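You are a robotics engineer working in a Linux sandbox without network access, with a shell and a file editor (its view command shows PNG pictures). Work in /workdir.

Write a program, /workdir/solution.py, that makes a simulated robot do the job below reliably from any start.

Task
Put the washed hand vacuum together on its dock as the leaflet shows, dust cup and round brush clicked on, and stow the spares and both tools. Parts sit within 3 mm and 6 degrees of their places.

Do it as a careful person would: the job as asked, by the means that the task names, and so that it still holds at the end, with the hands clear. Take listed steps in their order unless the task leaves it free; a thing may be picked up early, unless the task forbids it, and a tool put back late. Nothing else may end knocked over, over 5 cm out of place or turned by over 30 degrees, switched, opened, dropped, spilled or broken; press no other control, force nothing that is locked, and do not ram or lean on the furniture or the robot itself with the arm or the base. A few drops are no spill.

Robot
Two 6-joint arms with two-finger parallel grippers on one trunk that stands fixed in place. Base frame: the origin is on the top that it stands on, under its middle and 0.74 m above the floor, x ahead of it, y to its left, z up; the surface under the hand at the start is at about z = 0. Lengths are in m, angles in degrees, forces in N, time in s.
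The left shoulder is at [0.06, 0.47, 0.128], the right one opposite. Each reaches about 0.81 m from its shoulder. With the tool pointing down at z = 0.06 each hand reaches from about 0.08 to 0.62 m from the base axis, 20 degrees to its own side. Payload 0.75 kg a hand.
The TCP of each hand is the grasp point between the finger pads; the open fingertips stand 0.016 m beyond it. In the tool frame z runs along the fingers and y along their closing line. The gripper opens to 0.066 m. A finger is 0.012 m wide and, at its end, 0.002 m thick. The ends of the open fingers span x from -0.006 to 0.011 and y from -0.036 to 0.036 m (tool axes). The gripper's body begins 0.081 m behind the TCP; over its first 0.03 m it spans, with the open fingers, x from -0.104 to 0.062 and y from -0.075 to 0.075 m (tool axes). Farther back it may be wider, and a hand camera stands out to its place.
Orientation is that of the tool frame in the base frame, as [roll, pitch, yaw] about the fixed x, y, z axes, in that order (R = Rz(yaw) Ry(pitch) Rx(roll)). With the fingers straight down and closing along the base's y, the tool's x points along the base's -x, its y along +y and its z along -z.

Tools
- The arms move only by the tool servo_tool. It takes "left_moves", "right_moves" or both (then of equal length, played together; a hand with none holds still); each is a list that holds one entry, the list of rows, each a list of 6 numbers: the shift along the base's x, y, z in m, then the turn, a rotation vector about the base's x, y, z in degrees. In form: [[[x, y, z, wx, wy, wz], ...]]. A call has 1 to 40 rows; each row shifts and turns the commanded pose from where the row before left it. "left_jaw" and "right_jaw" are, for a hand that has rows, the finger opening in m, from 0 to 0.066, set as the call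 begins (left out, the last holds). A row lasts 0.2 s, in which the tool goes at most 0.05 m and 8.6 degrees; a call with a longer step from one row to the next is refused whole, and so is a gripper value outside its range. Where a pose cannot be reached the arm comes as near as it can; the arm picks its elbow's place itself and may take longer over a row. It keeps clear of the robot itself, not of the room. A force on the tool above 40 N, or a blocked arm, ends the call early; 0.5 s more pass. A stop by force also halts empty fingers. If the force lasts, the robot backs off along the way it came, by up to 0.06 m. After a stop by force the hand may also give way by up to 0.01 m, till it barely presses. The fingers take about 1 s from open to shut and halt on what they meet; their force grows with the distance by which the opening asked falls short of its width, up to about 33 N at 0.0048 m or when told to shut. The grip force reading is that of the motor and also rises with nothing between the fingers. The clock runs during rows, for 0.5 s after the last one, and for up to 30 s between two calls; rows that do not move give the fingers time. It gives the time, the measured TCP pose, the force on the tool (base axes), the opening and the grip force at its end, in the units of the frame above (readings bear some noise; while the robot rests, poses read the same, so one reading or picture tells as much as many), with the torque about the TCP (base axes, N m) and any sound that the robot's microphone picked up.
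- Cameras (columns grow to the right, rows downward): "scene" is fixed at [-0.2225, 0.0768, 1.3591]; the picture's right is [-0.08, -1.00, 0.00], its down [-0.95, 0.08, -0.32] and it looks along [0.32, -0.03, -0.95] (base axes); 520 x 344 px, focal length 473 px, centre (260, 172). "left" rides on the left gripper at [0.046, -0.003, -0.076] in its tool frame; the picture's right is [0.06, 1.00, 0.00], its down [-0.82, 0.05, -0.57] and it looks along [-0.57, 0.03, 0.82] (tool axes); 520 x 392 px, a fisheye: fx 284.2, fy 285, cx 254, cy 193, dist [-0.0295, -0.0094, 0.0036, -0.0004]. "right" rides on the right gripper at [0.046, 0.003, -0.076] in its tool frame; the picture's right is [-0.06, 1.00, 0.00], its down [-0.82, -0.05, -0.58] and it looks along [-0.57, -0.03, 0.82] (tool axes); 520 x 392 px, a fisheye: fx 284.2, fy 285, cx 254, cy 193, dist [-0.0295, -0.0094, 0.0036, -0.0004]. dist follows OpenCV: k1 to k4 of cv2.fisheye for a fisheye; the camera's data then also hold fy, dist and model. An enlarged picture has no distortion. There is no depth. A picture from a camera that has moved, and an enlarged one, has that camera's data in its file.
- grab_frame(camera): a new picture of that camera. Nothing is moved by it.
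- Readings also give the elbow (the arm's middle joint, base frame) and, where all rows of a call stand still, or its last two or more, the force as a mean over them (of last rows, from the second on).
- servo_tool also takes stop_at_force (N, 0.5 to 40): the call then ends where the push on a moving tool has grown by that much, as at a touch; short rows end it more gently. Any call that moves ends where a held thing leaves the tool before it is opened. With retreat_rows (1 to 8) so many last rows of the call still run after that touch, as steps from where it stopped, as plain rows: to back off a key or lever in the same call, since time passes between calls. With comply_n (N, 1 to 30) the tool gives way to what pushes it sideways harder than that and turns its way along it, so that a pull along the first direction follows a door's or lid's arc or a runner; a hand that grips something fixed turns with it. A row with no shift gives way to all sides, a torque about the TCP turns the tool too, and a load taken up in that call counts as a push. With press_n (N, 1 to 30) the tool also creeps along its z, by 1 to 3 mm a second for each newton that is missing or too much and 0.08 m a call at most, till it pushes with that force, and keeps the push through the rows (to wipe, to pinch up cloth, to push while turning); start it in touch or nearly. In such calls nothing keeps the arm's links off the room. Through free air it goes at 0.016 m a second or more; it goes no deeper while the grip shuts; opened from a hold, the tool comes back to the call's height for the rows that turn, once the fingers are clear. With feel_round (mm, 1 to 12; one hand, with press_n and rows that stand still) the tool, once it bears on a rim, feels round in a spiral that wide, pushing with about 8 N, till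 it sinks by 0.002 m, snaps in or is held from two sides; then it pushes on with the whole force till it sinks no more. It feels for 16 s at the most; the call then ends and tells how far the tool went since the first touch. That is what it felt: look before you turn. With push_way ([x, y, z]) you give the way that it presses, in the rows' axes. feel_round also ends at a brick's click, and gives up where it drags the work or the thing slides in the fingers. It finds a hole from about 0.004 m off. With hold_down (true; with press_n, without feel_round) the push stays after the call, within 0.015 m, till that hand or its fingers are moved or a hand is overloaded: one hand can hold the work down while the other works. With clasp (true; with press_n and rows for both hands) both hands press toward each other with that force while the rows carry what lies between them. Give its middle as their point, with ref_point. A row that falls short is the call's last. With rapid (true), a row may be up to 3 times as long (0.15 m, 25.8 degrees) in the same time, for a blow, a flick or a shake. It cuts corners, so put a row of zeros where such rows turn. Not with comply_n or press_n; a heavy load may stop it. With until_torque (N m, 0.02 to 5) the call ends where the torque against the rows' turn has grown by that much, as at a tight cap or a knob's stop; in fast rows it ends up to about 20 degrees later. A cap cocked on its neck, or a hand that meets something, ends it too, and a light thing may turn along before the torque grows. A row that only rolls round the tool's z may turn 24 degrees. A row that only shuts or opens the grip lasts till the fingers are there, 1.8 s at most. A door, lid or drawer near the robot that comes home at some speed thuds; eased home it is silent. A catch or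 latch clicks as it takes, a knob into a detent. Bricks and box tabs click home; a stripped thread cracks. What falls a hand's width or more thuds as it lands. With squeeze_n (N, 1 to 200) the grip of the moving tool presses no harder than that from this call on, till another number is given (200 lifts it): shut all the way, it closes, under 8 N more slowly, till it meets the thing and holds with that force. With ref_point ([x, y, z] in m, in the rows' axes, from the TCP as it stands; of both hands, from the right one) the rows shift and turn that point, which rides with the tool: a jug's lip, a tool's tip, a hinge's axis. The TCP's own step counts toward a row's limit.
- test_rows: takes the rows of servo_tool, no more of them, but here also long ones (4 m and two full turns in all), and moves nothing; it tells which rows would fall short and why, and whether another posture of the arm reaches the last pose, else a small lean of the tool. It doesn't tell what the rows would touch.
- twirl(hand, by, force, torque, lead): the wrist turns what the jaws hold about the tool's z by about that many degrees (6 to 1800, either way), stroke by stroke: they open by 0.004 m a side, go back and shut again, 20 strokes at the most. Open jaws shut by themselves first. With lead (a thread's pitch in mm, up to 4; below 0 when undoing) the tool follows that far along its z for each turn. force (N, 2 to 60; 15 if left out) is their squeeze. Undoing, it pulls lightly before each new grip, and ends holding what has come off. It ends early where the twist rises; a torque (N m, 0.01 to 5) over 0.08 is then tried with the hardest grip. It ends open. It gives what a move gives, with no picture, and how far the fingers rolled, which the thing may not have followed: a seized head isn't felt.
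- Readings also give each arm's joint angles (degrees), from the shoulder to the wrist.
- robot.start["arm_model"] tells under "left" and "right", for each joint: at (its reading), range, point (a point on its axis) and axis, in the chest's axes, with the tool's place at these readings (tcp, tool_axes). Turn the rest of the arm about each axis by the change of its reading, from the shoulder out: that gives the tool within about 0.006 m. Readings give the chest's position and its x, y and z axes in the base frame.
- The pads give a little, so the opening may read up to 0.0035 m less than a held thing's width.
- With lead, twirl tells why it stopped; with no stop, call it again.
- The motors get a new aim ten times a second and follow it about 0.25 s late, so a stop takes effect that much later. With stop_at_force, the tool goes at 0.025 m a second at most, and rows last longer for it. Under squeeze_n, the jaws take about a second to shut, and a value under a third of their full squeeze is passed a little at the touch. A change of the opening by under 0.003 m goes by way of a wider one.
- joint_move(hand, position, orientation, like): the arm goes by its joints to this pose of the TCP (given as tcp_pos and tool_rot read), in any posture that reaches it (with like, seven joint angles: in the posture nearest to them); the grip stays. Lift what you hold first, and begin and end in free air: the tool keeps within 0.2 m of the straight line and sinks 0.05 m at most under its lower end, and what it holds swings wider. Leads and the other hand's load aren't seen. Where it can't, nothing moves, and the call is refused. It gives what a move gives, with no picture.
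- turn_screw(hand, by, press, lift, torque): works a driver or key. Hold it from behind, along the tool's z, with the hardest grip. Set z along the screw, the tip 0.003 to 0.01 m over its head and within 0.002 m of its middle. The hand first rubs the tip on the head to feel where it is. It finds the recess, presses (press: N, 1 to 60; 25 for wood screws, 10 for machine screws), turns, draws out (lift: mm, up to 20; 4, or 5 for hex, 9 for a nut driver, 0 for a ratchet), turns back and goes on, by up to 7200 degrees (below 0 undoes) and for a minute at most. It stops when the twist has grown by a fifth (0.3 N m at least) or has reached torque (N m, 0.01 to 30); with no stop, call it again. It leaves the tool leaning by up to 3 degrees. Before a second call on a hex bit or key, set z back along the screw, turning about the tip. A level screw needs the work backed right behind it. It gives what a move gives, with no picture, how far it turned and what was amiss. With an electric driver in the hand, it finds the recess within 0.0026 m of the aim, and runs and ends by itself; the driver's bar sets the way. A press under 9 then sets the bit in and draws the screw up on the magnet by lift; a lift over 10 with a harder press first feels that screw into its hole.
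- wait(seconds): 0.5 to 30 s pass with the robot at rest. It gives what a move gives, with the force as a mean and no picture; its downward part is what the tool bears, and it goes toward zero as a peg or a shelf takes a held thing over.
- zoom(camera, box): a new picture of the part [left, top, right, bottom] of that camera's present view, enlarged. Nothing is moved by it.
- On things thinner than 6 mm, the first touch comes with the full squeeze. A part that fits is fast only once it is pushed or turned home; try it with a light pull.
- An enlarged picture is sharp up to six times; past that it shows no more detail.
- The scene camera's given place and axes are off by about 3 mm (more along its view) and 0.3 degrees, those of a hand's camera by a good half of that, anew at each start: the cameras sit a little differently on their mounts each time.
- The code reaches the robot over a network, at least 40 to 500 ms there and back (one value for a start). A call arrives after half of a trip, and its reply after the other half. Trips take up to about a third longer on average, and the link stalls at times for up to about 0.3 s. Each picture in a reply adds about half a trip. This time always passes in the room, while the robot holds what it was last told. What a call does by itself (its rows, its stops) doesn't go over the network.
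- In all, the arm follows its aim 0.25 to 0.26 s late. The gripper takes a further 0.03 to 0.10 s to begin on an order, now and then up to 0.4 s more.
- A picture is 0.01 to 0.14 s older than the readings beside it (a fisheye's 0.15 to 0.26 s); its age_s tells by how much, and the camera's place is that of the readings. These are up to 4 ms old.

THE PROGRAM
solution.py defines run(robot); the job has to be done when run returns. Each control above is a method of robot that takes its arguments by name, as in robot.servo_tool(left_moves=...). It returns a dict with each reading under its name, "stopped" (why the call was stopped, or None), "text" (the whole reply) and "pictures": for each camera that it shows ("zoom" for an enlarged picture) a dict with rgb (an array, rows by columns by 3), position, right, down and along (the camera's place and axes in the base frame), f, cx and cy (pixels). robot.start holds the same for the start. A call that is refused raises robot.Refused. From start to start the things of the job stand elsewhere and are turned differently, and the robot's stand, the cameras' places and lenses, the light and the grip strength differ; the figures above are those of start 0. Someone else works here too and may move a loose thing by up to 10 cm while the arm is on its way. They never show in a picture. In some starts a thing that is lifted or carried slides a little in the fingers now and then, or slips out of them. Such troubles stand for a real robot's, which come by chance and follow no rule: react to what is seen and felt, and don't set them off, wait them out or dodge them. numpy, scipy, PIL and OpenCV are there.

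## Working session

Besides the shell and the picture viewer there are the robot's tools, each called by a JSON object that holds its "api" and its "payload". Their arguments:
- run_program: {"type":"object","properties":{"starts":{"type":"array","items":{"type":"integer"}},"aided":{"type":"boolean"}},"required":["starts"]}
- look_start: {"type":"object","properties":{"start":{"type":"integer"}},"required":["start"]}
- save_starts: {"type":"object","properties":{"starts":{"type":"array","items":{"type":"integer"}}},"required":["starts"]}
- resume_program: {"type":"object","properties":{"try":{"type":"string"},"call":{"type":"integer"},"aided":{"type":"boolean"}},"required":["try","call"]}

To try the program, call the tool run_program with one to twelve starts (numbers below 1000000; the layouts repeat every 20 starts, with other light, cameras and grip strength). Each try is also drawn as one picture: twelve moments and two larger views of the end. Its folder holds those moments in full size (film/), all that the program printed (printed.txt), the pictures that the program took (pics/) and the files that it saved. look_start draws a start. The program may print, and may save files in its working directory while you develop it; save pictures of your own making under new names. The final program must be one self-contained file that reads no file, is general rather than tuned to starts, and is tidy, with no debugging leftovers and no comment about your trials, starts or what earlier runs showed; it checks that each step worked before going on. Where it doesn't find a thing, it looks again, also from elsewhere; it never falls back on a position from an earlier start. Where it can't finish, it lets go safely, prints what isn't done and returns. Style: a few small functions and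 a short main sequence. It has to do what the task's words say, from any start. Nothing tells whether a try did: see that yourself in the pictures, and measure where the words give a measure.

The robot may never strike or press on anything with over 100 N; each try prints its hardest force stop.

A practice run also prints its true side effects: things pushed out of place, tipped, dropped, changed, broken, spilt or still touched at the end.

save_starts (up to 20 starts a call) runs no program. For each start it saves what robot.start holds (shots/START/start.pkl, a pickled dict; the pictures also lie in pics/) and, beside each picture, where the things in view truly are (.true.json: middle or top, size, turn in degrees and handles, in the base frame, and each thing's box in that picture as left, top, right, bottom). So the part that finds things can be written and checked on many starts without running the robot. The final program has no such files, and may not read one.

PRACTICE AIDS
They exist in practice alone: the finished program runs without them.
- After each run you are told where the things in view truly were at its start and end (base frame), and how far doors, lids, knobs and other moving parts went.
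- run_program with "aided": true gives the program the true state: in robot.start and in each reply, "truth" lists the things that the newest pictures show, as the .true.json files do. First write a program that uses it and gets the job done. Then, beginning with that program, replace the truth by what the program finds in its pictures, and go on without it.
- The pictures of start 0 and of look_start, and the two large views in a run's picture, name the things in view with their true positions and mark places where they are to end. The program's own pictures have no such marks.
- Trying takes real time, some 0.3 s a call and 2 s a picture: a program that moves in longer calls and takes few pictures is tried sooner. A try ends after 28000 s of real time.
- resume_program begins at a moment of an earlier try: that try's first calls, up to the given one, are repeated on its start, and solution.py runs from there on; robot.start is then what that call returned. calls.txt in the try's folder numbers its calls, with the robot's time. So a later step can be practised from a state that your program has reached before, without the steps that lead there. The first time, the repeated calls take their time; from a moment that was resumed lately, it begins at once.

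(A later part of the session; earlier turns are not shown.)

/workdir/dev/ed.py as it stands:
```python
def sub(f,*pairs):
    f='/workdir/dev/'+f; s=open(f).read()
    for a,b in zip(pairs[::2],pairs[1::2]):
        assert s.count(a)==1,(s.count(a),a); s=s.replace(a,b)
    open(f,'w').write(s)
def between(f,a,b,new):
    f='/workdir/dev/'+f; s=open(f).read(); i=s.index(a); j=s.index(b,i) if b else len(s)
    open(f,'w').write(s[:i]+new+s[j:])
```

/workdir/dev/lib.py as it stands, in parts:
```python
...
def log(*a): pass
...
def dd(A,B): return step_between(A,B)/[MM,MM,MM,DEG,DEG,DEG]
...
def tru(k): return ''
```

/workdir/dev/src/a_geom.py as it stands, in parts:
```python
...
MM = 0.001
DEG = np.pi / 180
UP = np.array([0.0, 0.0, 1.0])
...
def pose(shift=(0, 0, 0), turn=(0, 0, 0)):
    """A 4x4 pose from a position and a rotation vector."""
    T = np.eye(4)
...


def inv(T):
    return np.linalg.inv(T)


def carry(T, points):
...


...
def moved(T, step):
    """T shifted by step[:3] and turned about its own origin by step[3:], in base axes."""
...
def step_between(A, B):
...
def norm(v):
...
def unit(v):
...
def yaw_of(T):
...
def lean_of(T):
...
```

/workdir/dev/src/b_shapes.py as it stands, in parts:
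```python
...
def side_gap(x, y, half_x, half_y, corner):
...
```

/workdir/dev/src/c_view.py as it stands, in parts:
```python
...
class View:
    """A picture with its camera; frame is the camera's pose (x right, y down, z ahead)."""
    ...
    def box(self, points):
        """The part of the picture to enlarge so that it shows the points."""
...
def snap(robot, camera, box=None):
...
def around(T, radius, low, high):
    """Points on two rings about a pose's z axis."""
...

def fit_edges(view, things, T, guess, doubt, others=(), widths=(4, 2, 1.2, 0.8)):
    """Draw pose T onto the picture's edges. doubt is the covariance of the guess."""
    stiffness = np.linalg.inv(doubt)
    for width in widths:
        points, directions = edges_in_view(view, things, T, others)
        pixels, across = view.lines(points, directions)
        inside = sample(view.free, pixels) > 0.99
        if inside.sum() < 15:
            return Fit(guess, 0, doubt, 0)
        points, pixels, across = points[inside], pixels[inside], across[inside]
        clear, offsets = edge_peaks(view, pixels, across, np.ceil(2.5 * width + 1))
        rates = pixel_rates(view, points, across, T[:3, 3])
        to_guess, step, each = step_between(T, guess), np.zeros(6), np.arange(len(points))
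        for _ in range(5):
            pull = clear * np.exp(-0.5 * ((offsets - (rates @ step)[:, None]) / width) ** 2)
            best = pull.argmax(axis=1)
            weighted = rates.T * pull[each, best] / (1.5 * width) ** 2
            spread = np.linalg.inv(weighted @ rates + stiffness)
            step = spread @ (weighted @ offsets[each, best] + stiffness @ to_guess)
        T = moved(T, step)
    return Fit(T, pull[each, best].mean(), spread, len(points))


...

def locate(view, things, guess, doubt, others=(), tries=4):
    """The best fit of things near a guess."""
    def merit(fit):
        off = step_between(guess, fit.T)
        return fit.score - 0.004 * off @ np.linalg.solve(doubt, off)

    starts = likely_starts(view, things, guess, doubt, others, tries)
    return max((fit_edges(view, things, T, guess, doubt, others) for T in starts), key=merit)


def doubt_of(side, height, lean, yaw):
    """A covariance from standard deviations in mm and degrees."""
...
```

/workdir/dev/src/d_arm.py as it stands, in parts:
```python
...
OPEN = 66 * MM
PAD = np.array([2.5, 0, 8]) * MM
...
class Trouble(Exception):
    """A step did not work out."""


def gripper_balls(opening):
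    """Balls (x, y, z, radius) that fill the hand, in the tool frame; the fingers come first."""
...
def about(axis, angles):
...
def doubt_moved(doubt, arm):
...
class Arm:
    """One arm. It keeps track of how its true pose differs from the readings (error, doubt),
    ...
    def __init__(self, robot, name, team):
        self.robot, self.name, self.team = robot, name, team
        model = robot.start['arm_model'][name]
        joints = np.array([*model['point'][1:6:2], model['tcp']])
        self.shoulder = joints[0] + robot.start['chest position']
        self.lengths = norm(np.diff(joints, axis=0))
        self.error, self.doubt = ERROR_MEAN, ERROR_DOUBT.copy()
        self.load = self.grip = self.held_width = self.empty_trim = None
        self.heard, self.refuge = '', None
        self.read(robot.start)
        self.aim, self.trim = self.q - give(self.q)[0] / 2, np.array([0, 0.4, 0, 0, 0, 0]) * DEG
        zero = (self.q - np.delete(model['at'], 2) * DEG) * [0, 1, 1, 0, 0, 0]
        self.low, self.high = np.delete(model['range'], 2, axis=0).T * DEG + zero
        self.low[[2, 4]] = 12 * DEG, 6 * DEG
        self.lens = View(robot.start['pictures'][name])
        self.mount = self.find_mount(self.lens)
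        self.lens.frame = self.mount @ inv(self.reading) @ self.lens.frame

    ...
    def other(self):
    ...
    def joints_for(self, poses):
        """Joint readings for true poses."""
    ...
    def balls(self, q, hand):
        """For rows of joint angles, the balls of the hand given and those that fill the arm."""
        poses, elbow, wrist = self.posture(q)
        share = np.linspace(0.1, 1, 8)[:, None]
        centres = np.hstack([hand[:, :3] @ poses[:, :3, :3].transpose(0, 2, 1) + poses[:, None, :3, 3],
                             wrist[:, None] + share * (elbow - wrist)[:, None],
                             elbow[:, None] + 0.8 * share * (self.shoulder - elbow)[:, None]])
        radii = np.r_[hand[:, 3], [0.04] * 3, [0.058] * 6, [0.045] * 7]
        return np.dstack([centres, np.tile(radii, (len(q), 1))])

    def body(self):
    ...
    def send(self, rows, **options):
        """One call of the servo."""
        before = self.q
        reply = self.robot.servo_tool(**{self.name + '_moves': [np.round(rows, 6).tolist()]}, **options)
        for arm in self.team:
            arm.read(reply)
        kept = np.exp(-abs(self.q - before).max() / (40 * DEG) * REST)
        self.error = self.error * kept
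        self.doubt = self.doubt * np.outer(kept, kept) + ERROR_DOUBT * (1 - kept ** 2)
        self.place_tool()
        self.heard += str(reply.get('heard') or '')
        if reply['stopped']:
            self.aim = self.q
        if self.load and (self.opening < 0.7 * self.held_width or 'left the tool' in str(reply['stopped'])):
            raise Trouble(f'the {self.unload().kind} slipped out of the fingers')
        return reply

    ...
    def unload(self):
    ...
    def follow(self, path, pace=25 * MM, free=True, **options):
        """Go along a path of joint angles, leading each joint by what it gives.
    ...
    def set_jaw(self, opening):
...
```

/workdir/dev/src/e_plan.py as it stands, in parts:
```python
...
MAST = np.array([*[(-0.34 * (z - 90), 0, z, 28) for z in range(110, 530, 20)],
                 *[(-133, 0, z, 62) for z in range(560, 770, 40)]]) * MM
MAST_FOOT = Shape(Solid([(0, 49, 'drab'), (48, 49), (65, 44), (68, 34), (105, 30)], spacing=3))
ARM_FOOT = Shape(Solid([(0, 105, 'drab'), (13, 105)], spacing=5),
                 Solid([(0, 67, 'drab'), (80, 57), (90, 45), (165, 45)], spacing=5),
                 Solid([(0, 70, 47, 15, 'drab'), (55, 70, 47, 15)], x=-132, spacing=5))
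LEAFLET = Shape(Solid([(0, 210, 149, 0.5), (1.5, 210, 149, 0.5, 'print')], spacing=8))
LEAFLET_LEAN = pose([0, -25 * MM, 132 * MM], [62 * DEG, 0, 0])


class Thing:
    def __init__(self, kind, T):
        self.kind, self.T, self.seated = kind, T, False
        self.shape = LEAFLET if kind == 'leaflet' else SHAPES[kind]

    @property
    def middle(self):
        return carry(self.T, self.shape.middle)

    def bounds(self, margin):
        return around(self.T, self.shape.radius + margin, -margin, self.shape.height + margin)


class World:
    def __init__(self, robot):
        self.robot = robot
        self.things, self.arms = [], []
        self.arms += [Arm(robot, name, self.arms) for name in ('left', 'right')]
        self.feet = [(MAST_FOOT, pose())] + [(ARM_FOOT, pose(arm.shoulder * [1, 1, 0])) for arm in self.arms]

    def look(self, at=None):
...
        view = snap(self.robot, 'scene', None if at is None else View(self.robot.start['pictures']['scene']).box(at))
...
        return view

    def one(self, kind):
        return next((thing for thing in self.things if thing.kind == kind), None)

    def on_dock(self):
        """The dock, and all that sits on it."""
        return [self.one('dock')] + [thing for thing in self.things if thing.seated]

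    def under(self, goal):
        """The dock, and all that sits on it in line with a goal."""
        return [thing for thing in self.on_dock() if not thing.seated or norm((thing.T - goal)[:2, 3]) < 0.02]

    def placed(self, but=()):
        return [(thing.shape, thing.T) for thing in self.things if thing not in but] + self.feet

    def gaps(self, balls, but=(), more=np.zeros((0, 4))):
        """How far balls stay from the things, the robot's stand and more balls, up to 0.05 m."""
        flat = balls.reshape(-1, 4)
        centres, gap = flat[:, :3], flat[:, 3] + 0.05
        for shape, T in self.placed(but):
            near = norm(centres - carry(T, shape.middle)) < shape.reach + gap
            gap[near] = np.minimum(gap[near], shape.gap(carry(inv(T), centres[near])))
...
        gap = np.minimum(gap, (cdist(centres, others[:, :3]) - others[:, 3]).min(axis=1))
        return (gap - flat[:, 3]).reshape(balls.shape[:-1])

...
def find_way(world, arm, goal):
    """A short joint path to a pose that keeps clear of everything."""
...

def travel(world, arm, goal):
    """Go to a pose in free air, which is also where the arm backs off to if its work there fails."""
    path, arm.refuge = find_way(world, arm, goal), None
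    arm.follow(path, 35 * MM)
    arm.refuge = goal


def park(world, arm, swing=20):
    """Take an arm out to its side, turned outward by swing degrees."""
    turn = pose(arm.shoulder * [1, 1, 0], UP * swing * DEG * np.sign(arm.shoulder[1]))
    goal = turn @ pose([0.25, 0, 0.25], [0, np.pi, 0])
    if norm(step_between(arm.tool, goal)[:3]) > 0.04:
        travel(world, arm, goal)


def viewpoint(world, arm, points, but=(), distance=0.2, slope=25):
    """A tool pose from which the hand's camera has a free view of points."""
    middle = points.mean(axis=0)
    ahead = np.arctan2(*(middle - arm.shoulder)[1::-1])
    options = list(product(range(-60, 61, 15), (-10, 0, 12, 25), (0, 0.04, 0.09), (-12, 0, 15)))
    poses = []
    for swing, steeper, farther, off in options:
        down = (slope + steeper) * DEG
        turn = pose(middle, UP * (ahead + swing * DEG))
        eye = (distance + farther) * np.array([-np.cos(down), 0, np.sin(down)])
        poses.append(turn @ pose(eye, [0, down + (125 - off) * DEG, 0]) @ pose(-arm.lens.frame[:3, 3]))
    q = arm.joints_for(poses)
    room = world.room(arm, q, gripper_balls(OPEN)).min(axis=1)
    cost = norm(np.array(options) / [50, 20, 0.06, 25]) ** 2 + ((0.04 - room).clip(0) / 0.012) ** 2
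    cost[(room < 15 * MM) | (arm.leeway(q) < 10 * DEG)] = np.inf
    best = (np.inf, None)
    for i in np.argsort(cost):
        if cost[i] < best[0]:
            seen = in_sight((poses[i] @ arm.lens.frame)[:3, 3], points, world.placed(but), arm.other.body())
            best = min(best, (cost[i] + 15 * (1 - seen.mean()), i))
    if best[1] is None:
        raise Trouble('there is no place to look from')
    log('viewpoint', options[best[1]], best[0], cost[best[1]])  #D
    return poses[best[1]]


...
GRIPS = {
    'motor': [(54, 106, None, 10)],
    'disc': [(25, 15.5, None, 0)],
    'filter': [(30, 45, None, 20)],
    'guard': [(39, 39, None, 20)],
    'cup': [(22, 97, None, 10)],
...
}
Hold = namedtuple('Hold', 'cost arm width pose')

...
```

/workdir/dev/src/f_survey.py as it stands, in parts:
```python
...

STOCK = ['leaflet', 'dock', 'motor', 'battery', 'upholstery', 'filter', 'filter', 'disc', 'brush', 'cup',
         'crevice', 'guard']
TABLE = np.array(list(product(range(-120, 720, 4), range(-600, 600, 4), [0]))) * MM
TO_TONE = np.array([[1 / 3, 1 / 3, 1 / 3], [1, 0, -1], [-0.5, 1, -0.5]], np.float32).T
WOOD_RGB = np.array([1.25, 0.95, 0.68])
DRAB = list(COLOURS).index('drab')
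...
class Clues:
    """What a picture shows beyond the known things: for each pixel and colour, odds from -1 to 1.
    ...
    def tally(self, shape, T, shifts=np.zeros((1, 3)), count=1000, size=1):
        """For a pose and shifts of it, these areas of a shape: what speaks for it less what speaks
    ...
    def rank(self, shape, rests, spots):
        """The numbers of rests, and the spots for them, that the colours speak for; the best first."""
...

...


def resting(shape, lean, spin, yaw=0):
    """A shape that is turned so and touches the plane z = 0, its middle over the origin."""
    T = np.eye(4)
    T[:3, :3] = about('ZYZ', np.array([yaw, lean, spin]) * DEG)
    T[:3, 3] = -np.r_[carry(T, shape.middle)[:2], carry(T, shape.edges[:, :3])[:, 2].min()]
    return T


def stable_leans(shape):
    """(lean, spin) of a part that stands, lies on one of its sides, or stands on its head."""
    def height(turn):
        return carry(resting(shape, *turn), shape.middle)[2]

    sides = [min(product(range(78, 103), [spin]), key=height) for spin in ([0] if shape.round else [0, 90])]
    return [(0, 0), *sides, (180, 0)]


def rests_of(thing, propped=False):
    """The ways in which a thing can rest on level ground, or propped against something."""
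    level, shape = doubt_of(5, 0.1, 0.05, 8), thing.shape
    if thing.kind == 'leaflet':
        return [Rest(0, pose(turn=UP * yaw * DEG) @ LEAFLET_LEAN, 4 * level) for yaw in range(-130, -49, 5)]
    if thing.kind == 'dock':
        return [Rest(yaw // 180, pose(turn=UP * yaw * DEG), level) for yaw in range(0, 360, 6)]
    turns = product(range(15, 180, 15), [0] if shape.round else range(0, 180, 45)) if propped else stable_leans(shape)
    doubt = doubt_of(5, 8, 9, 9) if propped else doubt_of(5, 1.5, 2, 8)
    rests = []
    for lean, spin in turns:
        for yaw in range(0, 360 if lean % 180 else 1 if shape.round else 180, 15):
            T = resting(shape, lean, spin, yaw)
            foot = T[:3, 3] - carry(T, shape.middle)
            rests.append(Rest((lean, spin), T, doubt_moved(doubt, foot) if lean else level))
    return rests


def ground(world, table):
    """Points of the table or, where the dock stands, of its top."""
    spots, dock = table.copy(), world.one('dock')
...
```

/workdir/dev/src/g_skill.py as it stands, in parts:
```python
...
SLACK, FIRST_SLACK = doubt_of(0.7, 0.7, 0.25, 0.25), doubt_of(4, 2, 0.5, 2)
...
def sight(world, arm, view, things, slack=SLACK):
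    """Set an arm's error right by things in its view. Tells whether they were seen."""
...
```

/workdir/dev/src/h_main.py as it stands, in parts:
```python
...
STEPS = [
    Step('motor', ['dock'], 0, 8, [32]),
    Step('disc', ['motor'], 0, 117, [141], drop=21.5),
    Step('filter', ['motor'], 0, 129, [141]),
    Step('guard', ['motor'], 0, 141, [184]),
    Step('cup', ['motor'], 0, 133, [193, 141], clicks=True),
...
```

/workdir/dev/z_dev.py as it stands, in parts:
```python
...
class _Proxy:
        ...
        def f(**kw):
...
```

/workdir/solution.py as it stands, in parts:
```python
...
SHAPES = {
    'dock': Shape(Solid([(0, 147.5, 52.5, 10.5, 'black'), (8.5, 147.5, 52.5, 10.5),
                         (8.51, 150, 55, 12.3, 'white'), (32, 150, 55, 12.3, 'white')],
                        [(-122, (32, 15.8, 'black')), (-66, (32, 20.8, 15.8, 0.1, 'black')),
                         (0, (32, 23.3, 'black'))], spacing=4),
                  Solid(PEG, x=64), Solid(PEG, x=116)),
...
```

```bash
cd /workdir/dev; cat > /tmp/e.py <<'E'
import sys; sys.path.insert(0,'/workdir/dev')
from ed import *
sub('src/c_view.py',"def locate(view, things, guess, doubt, others=(), tries=4):","def locate(view, things, guess, doubt, others=(), tries=4, widths=(4, 2, 1.2, 0.8)):",
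"def fit_edges(view, things, T, guess, doubt, others=(), widths=(4, 2, 1.2, 0.8)):","def fit_edges(view, things, T, guess, doubt, others, widths):",
"T, guess, doubt, others) for T","T, guess, doubt, others, widths) for T")
between('src/f_survey.py',"Rest = namedtuple",None,'''Rest = namedtuple('Rest', 'side T doubt')
Found = namedtuple('Found', 'merit T')


def best_of(found):
    return max(found, key=lambda one: one.merit, default=Found(0, None))


def resting(shape, lean, spin, yaw=0):
    """A shape that is turned so and touches the plane z = 0, its middle over the origin."""
    T = np.eye(4)
    T[:3, :3] = about('ZYZ', np.array([yaw, lean, spin]) * DEG)
    T[:3, 3] = -np.r_[carry(T, shape.middle)[:2], carry(T, shape.edges[:, :3])[:, 2].min()]
    return T


def stable_sides(shape):
    """(lean, spin) of a part that stands, lies on one of its sides, or stands on its head."""
    def height(side):
        return carry(resting(shape, *side), shape.middle)[2]

    lying = [min(product(range(78, 103), [spin]), key=height) for spin in ([0] if shape.round else [0, 90])]
    return [(0, 0), *lying, (180, 0)]


def rests_on(shape, sides, doubt=LYING):
    """The poses of a part on each of some sides, all round."""
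    rests = []
    for lean, spin in sides:
        for yaw in range(0, 360 if lean % 180 else 1 if shape.round else 180, 15):
            T = resting(shape, lean, spin, yaw)
            rests.append(Rest((lean, spin), T, doubt_moved(doubt, -T[:3, :3] @ shape.middle) if lean else STANDING))
    return rests


def whereabouts(world, thing, table):
    """Where a thing may be, as pairs of rests and of spots for them."""
    shape, dock, step = thing.shape, world.one('dock'), world.next_step()
    if thing.kind == 'leaflet':
        yield [Rest(0, turned(yaw) @ LEAFLET_LEAN, 4 * STANDING) for yaw in range(-125, -54, 5)], table[::11]
    elif thing.kind == 'dock':
        yield [Rest(yaw // 90, turned(yaw), STANDING) for yaw in range(0, 360, 6)], table[::3]
    elif not thing.doubtful:
        yield rests_on(shape, [(0, 0)]), table
    elif dock:
        top, *plate = dock.shape.solids[0].rows[-1]
        ground = table + np.outer(side_gap(*carry(inv(dock.T), table).T[:2], *plate) < 0, UP * top)
        yield rests_on(shape, stable_sides(shape)), ground
        if step and step.kind == thing.kind:
            goal = world.goal(step)
            leans = [(lean, turned(yaw) @ pose(turn=[0, lean * DEG, 0]) @ turned(yaw_of(goal) / DEG - yaw))
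                     for lean, yaw in [(0, 0), *product((10, 20, 30), range(0, 360, 30))]]
            spots = product(range(-9, 10, 3), range(-9, 10, 3), range(0, step.rims[0] - step.home + 1, 3))
            yield [Rest(0, leans[0][1], doubt_of(1, 5, 2, 3))], goal[:3, 3] + np.outer(range(0, 6, 2), UP * MM)
            yield [Rest(lean, T, PROPPED) for lean, T in leans], goal[:3, 3] + np.array(list(spots)) * MM
        sides = product(range(15, 180, 15), [0] if shape.round else range(0, 180, 45))
        yield rests_on(shape, sides, PROPPED), ground


def appraise(world, clues, thing, guess, doubt):
    """Fit a thing near a guess; the merit tells how well edges and colours agree with it."""
    fit = locate(clues.view, [(thing.shape, np.eye(4))], guess, doubt, world.placed([thing]), 2, (7, 4, 2, 1.2, 0.8))
    match = clues.match(thing.shape, fit.T)[0][0]
    log('  appraise', thing.kind, fit.score, fit.count, match, carry(fit.T, thing.shape.middle) / MM, lean_of(fit.T) / DEG, np.arctan2(fit.T[1, 2], fit.T[0, 2]) / DEG)  #D
    return Found(fit.score + 0.4 * match, fit.T)


def identify(world, clues, thing, rests, spots):
    """The best of the poses that an enlarged picture suggests for a thing."""
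    numbers, spots = clues.rank(thing.shape, rests, spots)
    found, sides = [], []
    for i in np.sort(np.unique(numbers, return_index=True)[1]):
        rest, clear = rests[numbers[i]], best_of(found).merit > 1
        if sides.count(rest.side) < (4 if clear else 12) and len(sides) < 26:
            sides.append(rest.side)
            found.append(appraise(world, clues, thing, moved(rest.T, spots[i]), rest.doubt))
    return best_of(found)


def search(world, look, wide, thing, rests, spots):
    """Enlarge the places where a wide picture suggests a thing, and give the best find."""
    shape, found = thing.shape, []
    numbers, places = wide.rank(shape, rests, spots)
    while len(places) and len(found) < 4 and best_of(found).merit < CLEAR + 0.1:
        middle = places[0] + carry(rests[numbers[0]].T, shape.middle)
        radius = min(0.6 * shape.reach, 0.06) + 0.015
        clues = Clues(world, look(around(pose(middle), shape.reach + radius, -shape.reach, shape.reach)), wide)
        found.append(identify(world, clues, thing, rests, spots[norm(spots - places[0]) < radius + 0.015]))
        log(' place', thing.kind, len(rests), places[0] / MM, found[-1].merit)  #D
        elsewhere = norm(places - places[0]) > radius
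        numbers, places = numbers[elsewhere], places[elsewhere]
    return best_of(found)


def find(world, look, view, thing, enough, near=None):
    """Look for a lost thing in a view, and note its place if it shows well enough."""
    wide, found = Clues(world, view), []
    table = wide.table if near is None else wide.table[norm((wide.table - near)[:, :2]) < 0.08]
    for rests, spots in whereabouts(world, thing, table):
        if len(rests) < 100 or best_of(found).merit < CLEAR:
            found.append(search(world, look, wide, thing, rests, spots))
    merit, T = best_of(found)
    log('FIND', thing.kind, view.tag, [round(float(f.merit), 2) for f in found], *([carry(T, thing.shape.middle) / MM, lean_of(T) / DEG, yaw_of(T) / DEG] if merit else []), tru(thing.kind))  #D
    if merit > enough:
        world.put(thing, T)


def check_place(world, wide, thing):
    """See whether a thing is still where it was. One that is out of sight is taken to be."""
    clues = Clues(world, world.look(thing.bounds(0.02)), wide, [thing])
    _, _, seen, whole = clues.tally(thing.shape, thing.T)
    merit, T = appraise(world, clues, thing, thing.T, doubt_of(2, 0.1, 0.05, 1.5))
    log('check', thing.kind, thing.step is not None, merit, (seen / whole)[0], dd(thing.T, T))  #D
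    if merit > CLEAR and not thing.step:
        world.put(thing, T)
    elif merit < (0.3 if thing.step else 0.5) and seen > 0.7 * whole:
        world.lose(thing)


def look_closer(world, points, distance):
    """Bring the nearer free hand's camera over some points. Gives that arm and its view."""
    arm = min(world.arms, key=lambda arm: (arm.load is not None, norm(points[0] - arm.shoulder)))
    park(world, arm.other)
    arm.set_jaw(OPEN)
    travel(world, arm, viewpoint(world, arm, points, [thing for thing in world.things if thing.doubtful], distance, 55))
    view = arm.look()
    marks = [thing for thing in world.things if not thing.doubtful and thing.kind != 'leaflet'
             and thing is not arm.other.load]
    if marks:
        sight(world, arm, view, marks, FIRST_SLACK)
    return arm, view


def outlooks(world):
    """Cameras and their views, one after another: the scene, the next seat, the table from the hands."""
    yield world.look, world.look(), CLEAR
    step = world.next_step()
    if step and world.one('dock') and any(thing.doubtful and thing.kind == step.kind for thing in world.lost):
        arm, view = look_closer(world, around(world.goal(step), 5 * MM, 12 * MM, 30 * MM), 0.2)
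        yield arm.look, view, FAIR
    for x, y in ((0.12, 0.1), (0.3, 0.05), (0.42, 0.25), (0.42, -0.25), (0.3, -0.05), (0.12, -0.1)):
        arm, view = look_closer(world, np.array([[x, y, 0.03]]), 0.34)
        yield arm.look, view, CLEAR
    for arm in world.arms:
        park(world, arm)
    yield world.look, world.look(), FAIR


def survey(world):
    """Bring the places of all things up to date."""
    for arm in world.arms:
        park(world, arm)
    wide = Clues(world, world.look())
    for thing in list(world.things):
        covered = thing.step and world.under(thing.T)[-1] is not thing
        if not covered and all(thing is not arm.load for arm in world.arms) and (world.one('dock') or not thing.step):
            check_place(world, wide, thing)
    if world.lost:
        for look, view, enough in outlooks(world):
            for thing in list(world.lost):
                find(world, look, view, thing, enough)
            if not world.lost:
                break
    for arm in world.arms:
        park(world, arm)


def inspect(world, part):
    """See from close by just how a part rests."""
    arm, view = look_closer(world, part.bounds(-5 * MM), 0.2)
    world.lose(part)
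    find(world, arm.look, view, part, FAIR, part.middle)
    if part in world.lost:
        raise Trouble(f'the {part.kind} is not where it seemed to be')
''')
sub('src/f_survey.py',"""STOCK = ['leaflet', 'dock', 'motor', 'battery', 'upholstery', 'filter', 'filter', 'disc', 'brush', 'cup',
         'crevice', 'guard']
""","","DRAB = ","CLEAR, FAIR = 0.72, 0.58\nSTANDING, LYING, PROPPED = doubt_of(5, 0.1, 0.05, 8), doubt_of(5, 1.5, 2, 8), doubt_of(5, 8, 9, 9)\nDRAB = ")
sub('src/a_geom.py',"def inv(T):","def turned(degrees):\n    return pose(turn=UP * degrees * DEG)\n\n\ndef inv(T):")
sub('src/d_arm.py',"[0.04] * 3, [0.058] * 6, [0.045] * 7]","[0.04] * 3, [0.058] * 3, [0.07] * 3, [0.045] * 7]",
"self.heard, self.refuge = '', None","self.heard, self.free_height = '', 0",
"            raise Trouble(f'the {self.unload().kind} slipped out of the fingers')","            raise Trouble(f'the {self.load.kind} slipped out of the fingers', self.unload())",
'''    """A step did not work out."""
''','''    """A step did not work out; lost is a thing whose place is no longer known."""

    def __init__(self, message, lost=None):
        super().__init__(message)
        self.lost = lost
''')
between('src/e_plan.py',"class Thing:","    def placed(",'''class Thing:
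    """A thing on the table. It is doubtful if it may rest in any way; step is the one that has seated it."""

    def __init__(self, kind, T=None):
        self.kind, self.T, self.doubtful, self.step = kind, T, False, None
        self.shape = LEAFLET if kind == 'leaflet' else SHAPES[kind]

    @property
    def middle(self):
        return carry(self.T, self.shape.middle)

    def bounds(self, margin):
        return around(self.T, self.shape.radius + margin, -margin, self.shape.height + margin)


class World:
    """The arms, the things whose places are known, and those whose places are not."""

    def __init__(self, robot):
        self.robot, self.things, self.lost, self.arms = robot, [], [Thing(kind) for kind in STOCK], []
        self.arms += [Arm(robot, name, self.arms) for name in ('left', 'right')]
        self.feet = [(MAST_FOOT, pose())] + [(ARM_FOOT, pose(arm.shoulder * [1, 1, 0])) for arm in self.arms]
        self.scene = View(robot.start['pictures']['scene'])

    def look(self, at=None):
        """A picture from the scene camera; if points are given, one that is enlarged to show them."""
        view = snap(self.robot, 'scene', None if at is None else self.scene.box(at))
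        view.balls = np.vstack([MAST, *[arm.body() for arm in self.arms]])
        return view

    def put(self, thing, T):
        thing.T = T
        if thing in self.lost:
            self.lost.remove(thing)
            self.things.append(thing)
        if thing.kind == 'dock':
            for part in self.seated():
                part.T = self.goal(part.step)

    def lose(self, thing):
        if thing in self.things:
            self.things.remove(thing)
            self.lost = sorted([*self.lost, thing], key=lambda thing: STOCK.index(thing.kind))
            thing.doubtful, thing.step = thing.kind in GRIPS, None

    def one(self, kind):
        return next((thing for thing in self.things if thing.kind == kind), None)

    def seated(self):
        return [thing for step in STEPS for thing in self.things if thing.step is step]

    def open_steps(self):
        return [step for step in STEPS if all(thing.step is not step for thing in self.things)]

    def next_step(self):
        return next(iter(self.open_steps()), None)

    def goal(self, step):
        return self.one('dock').T @ pose([step.x * MM, 0, step.home * MM])

    def on_dock(self):
        """The dock, and all that sits on it."""
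        return [self.one('dock'), *self.seated()]

    def under(self, goal):
        """The seated parts that are in line with a goal, from the bottom up."""
        return [part for part in self.seated() if norm((part.T - goal)[:2, 3]) < 0.02]

''')
sub('src/e_plan.py',"\n\nclass Thing:","""STOCK = ['leaflet', 'dock', 'motor', 'battery', 'upholstery', 'filter', 'filter', 'disc', 'brush', 'cup',
         'crevice', 'guard']


class Thing:""",
"        others = np.vstack([MAST, more])\n","        if self.one('leaflet'):\n            gap = np.minimum(gap, self.one('leaflet').T[0, 3] + WALL_BEHIND - centres[:, 0])\n        others = np.vstack([MAST, more])\n",
"LEAFLET_LEAN = ","WALL_BEHIND = 0.135\nLEAFLET_LEAN = ","the things, the robot's stand and more balls","the things, the wall, the robot's stand and more balls")
between('src/e_plan.py',"def travel(","def viewpoint",'''def travel(world, arm, goal):
    """Go to a pose in free air. Its height is what the arm backs off to if its work there fails."""
    path, arm.free_height = find_way(world, arm, goal), 0
    arm.follow(path, 35 * MM)
    arm.free_height = goal[2, 3]


def park(world, arm):
    """Take an arm out to its side, where it hides little of the table."""
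    goal = pose(arm.shoulder * [1, 1, 0]) @ turned(12 * np.sign(arm.shoulder[1])) @ pose([0.38, 0, 0.23], [0, np.pi, 0])
    if norm(step_between(arm.tool, goal)[:3]) > 0.04:
        travel(world, arm, moved(goal, UP * 0.05 * bool(arm.load)))


''')
between('src/e_plan.py',"Hold = namedtuple",None,'''LYING_GRIPS = {**GRIPS, 'disc': [(25, 12, None, 0)], 'crevice': [(13, 65, 0, 0), (26, 65, 90, 0)]}
Hold = namedtuple('Hold', 'cost arm width opening pose')


def grip_pose(height, heading, tilt, roll=0):
    """The tool's pose on a part: the pads on its axis, the fingers leaning toward the heading."""
    return (pose(UP * height * MM) @ turned(heading) @ pose(turn=[0, np.pi - tilt * DEG, 0]) @ turned(roll)
            @ pose(-PAD))


def headings(turn):
    return range(0, 360, 15) if turn is None else (turn, turn + 180)


def backed_off(T, by=60 * MM):
    return moved(T, by * unit(UP - T[:3, 2]))


def pose_costs(world, arm, poses, opening, rise, but):
    """How awkward it is to work at each pose, to come down to it by rise and to back off from it."""
    costs = np.full(len(poses), np.inf)
    chosen = np.flatnonzero([T[2, 2] < -0.3 and abs(T[2, 1]) < 0.26 for T in poses])
    if not len(chosen):
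        return costs
    q = arm.joints_for([S for T in np.array(poses)[chosen]
                        for S in (T, moved(T, UP * rise / 2), moved(T, UP * rise), backed_off(T))])
    leeway, q = arm.leeway(q).reshape(-1, 4).min(axis=1) / DEG, q.reshape(-1, 4, 6)
    usable = (leeway > 8) & (np.ptp(q, axis=1).max(axis=1) < 1)
    if not usable.any():
        return costs
    chosen, leeway, q = chosen[usable], leeway[usable], q[usable]
    gaps = world.room(arm, np.vstack(q), gripper_balls(min(opening, OPEN)), but).reshape(len(q), 4, -1).min(axis=1) / MM
    clear = gaps.min(axis=1) > -2
    gaps[:, :24] += np.repeat([20, 18, 15, 11, 7, 3], 4)
    room = gaps.min(axis=1)
    twist = (abs(q[:, 0, 3]) + abs(q[:, 0, 5]) / 2) / DEG
    slant = np.array(poses)[chosen, 2, 1]
    cost = norm(np.c_[(25 - room).clip(0) / 8, (35 - leeway).clip(0) / 14, twist / 90, slant / 0.1]) ** 2
    costs[chosen] = np.where(clear & (room > 4), cost, np.inf)
    return costs


def holds(world, part, T, rise=40 * MM):
    """For each arm, grip and tilt, the easiest hold on an upright part that has pose T."""
    found = []
    for arm, (width, height, turn, easy), tilt in product(world.arms, GRIPS[part.kind], range(0, 71, 10)):
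        poses = [grip_pose(height, heading, tilt) for heading in headings(turn)]
        cost = pose_costs(world, arm, [T @ G for G in poses], (width + 18) * MM, rise, [part, *world.under(T)])
        found.append(Hold(cost.min() + ((tilt - easy) / 28) ** 2, arm, width * MM, (width + 22) * MM,
                          poses[cost.argmin()]))
    return found


def best_pair(takes, puts):
    """The cost of the easiest way from one pose of a part to another, and the hold at each."""
    take, put = min(zip(takes, puts), key=lambda pair: pair[0].cost + pair[1].cost)
    return take.cost + put.cost, take, put


def odd_grips(part):
    """Widths and tool poses for a part that rests in any way: near its top, near its foot, end to end."""
    shape, rows = part.shape, part.shape.solids[0].rows / MM
    length, turns = shape.height / MM, [None] if shape.round else [0, 90]
    for (width, height, turn, _), tilt in product(LYING_GRIPS[part.kind], range(0, 131, 10)):
        yield width, [grip_pose(height, heading, tilt) for heading in headings(turn)]
    for turn, tilt in product(turns, range(90, 181, 15)):
        height = min(14, length / 2)
        width = 2 * np.interp(height, rows[:, 0], rows[:, 1 if turn else 2])
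        yield width, [grip_pose(height, heading, tilt) for heading in headings(turn)]
    if length < 63:
        yield length, [grip_pose(length / 2, heading, 90, roll) for heading in headings(None) for roll in (90, 270)]


def odd_holds(world, part):
    """The holds on a part that has fallen or stands awkwardly, with the fingertips kept off the ground."""
    ground, found = carry(part.T, part.shape.edges[:, :3])[:, 2].min(), []
    tips = np.array([[-3, 0, 16], [8, 0, 16]]) * MM
    for arm, (width, grips), margin in product(world.arms, odd_grips(part), (22, 8)):
        poses = [part.T @ G for G in grips]
        poses = [moved(T, UP * max(0, ground + 3 * MM - carry(T, tips)[:, 2].min())) for T in poses]
        opening = min((width + margin) * MM, OPEN)
        cost = pose_costs(world, arm, poses, opening, 40 * MM, [part])
        found.append(Hold(cost.min() + 20 / (opening / MM - width), arm, width * MM, opening,
                          inv(part.T) @ poses[cost.argmin()]))
    return sorted((hold for hold in found if hold.cost < np.inf), key=lambda hold: hold.cost)


def free_spots(world, part, radius):
    """Points of the table with room for a part."""
    spots = np.array([(x, y, 0.03, radius) for x in np.arange(0.14, 0.5, 0.05) for y in np.arange(-0.3, 0.31, 0.06)])
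    return spots[world.gaps(spots, [part]) > 35 * MM, :3] * [1, 1, 0]


def place_aside(world, arm, part, grip, width):
    """The cost and the pose of the best way to put down a part that is held so; upright if it can be."""
    shape = part.shape
    for extra, sides in ((0, [(0, 0)]), (30, stable_sides(shape)[1:-1]), (60, [(180, 0)])):
        rests = [rest.T @ turned(spin) for rest in rests_on(shape, sides)[::2]
                 for spin in headings(None if shape.round else 0)]
        rests = [T for T in rests if (T @ inv(grip))[2, 2] < -0.3 and abs((T @ inv(grip))[2, 1]) < 0.26]
        spots = free_spots(world, part, shape.reach if extra else shape.radius)
        poses = [moved(T, spot) for T in rests[::len(rests) // 30 + 1] for spot in spots]
        costs = pose_costs(world, arm, [T @ inv(grip) for T in poses], width + 18 * MM, 35 * MM, [part])
        costs += [norm(T[:2, 3] - [0.25, 0]) / 0.1 for T in poses]
        if np.isfinite(costs).any():
            return extra + costs.min(), poses[costs.argmin()]
    return np.inf, None
''')
E
python3 /tmp/e.py; grep -n "seated" src/*.py tests/*.py | grep -v "seated()"
```

```text
src/e_plan.py:18:    """A thing on the table. It is doubtful if it may rest in any way; step is the one that has seated it."""
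src/e_plan.py:65:    def seated(self):
src/e_plan.py:82:        """The seated parts that are in line with a goal, from the bottom up."""
src/g_skill.py:185:    part.T, part.seated = goal, True
src/h_main.py:25:    parts = [thing for thing in world.things if thing.kind == step.kind and not thing.seated]
tests/aided.py:10:        if not old.seated: old.T=t.T; old.tilt=raw['tilt']
tests/first.py:27:        m,part=min([(best_move(w,p,goal,(rim-z+15)*MM),p) for p in w.things if p.kind==kind and not p.seated],key=lambda a:a[0].cost)
tests/first.py:42:        stack=[t for t in w.things if t.seated]+[dock]
tests/first.py:51:        arm.set_jaw(m.width+14*MM); arm.go(backed_off(arm.tool)); part.T=goal; part.seated=True
```

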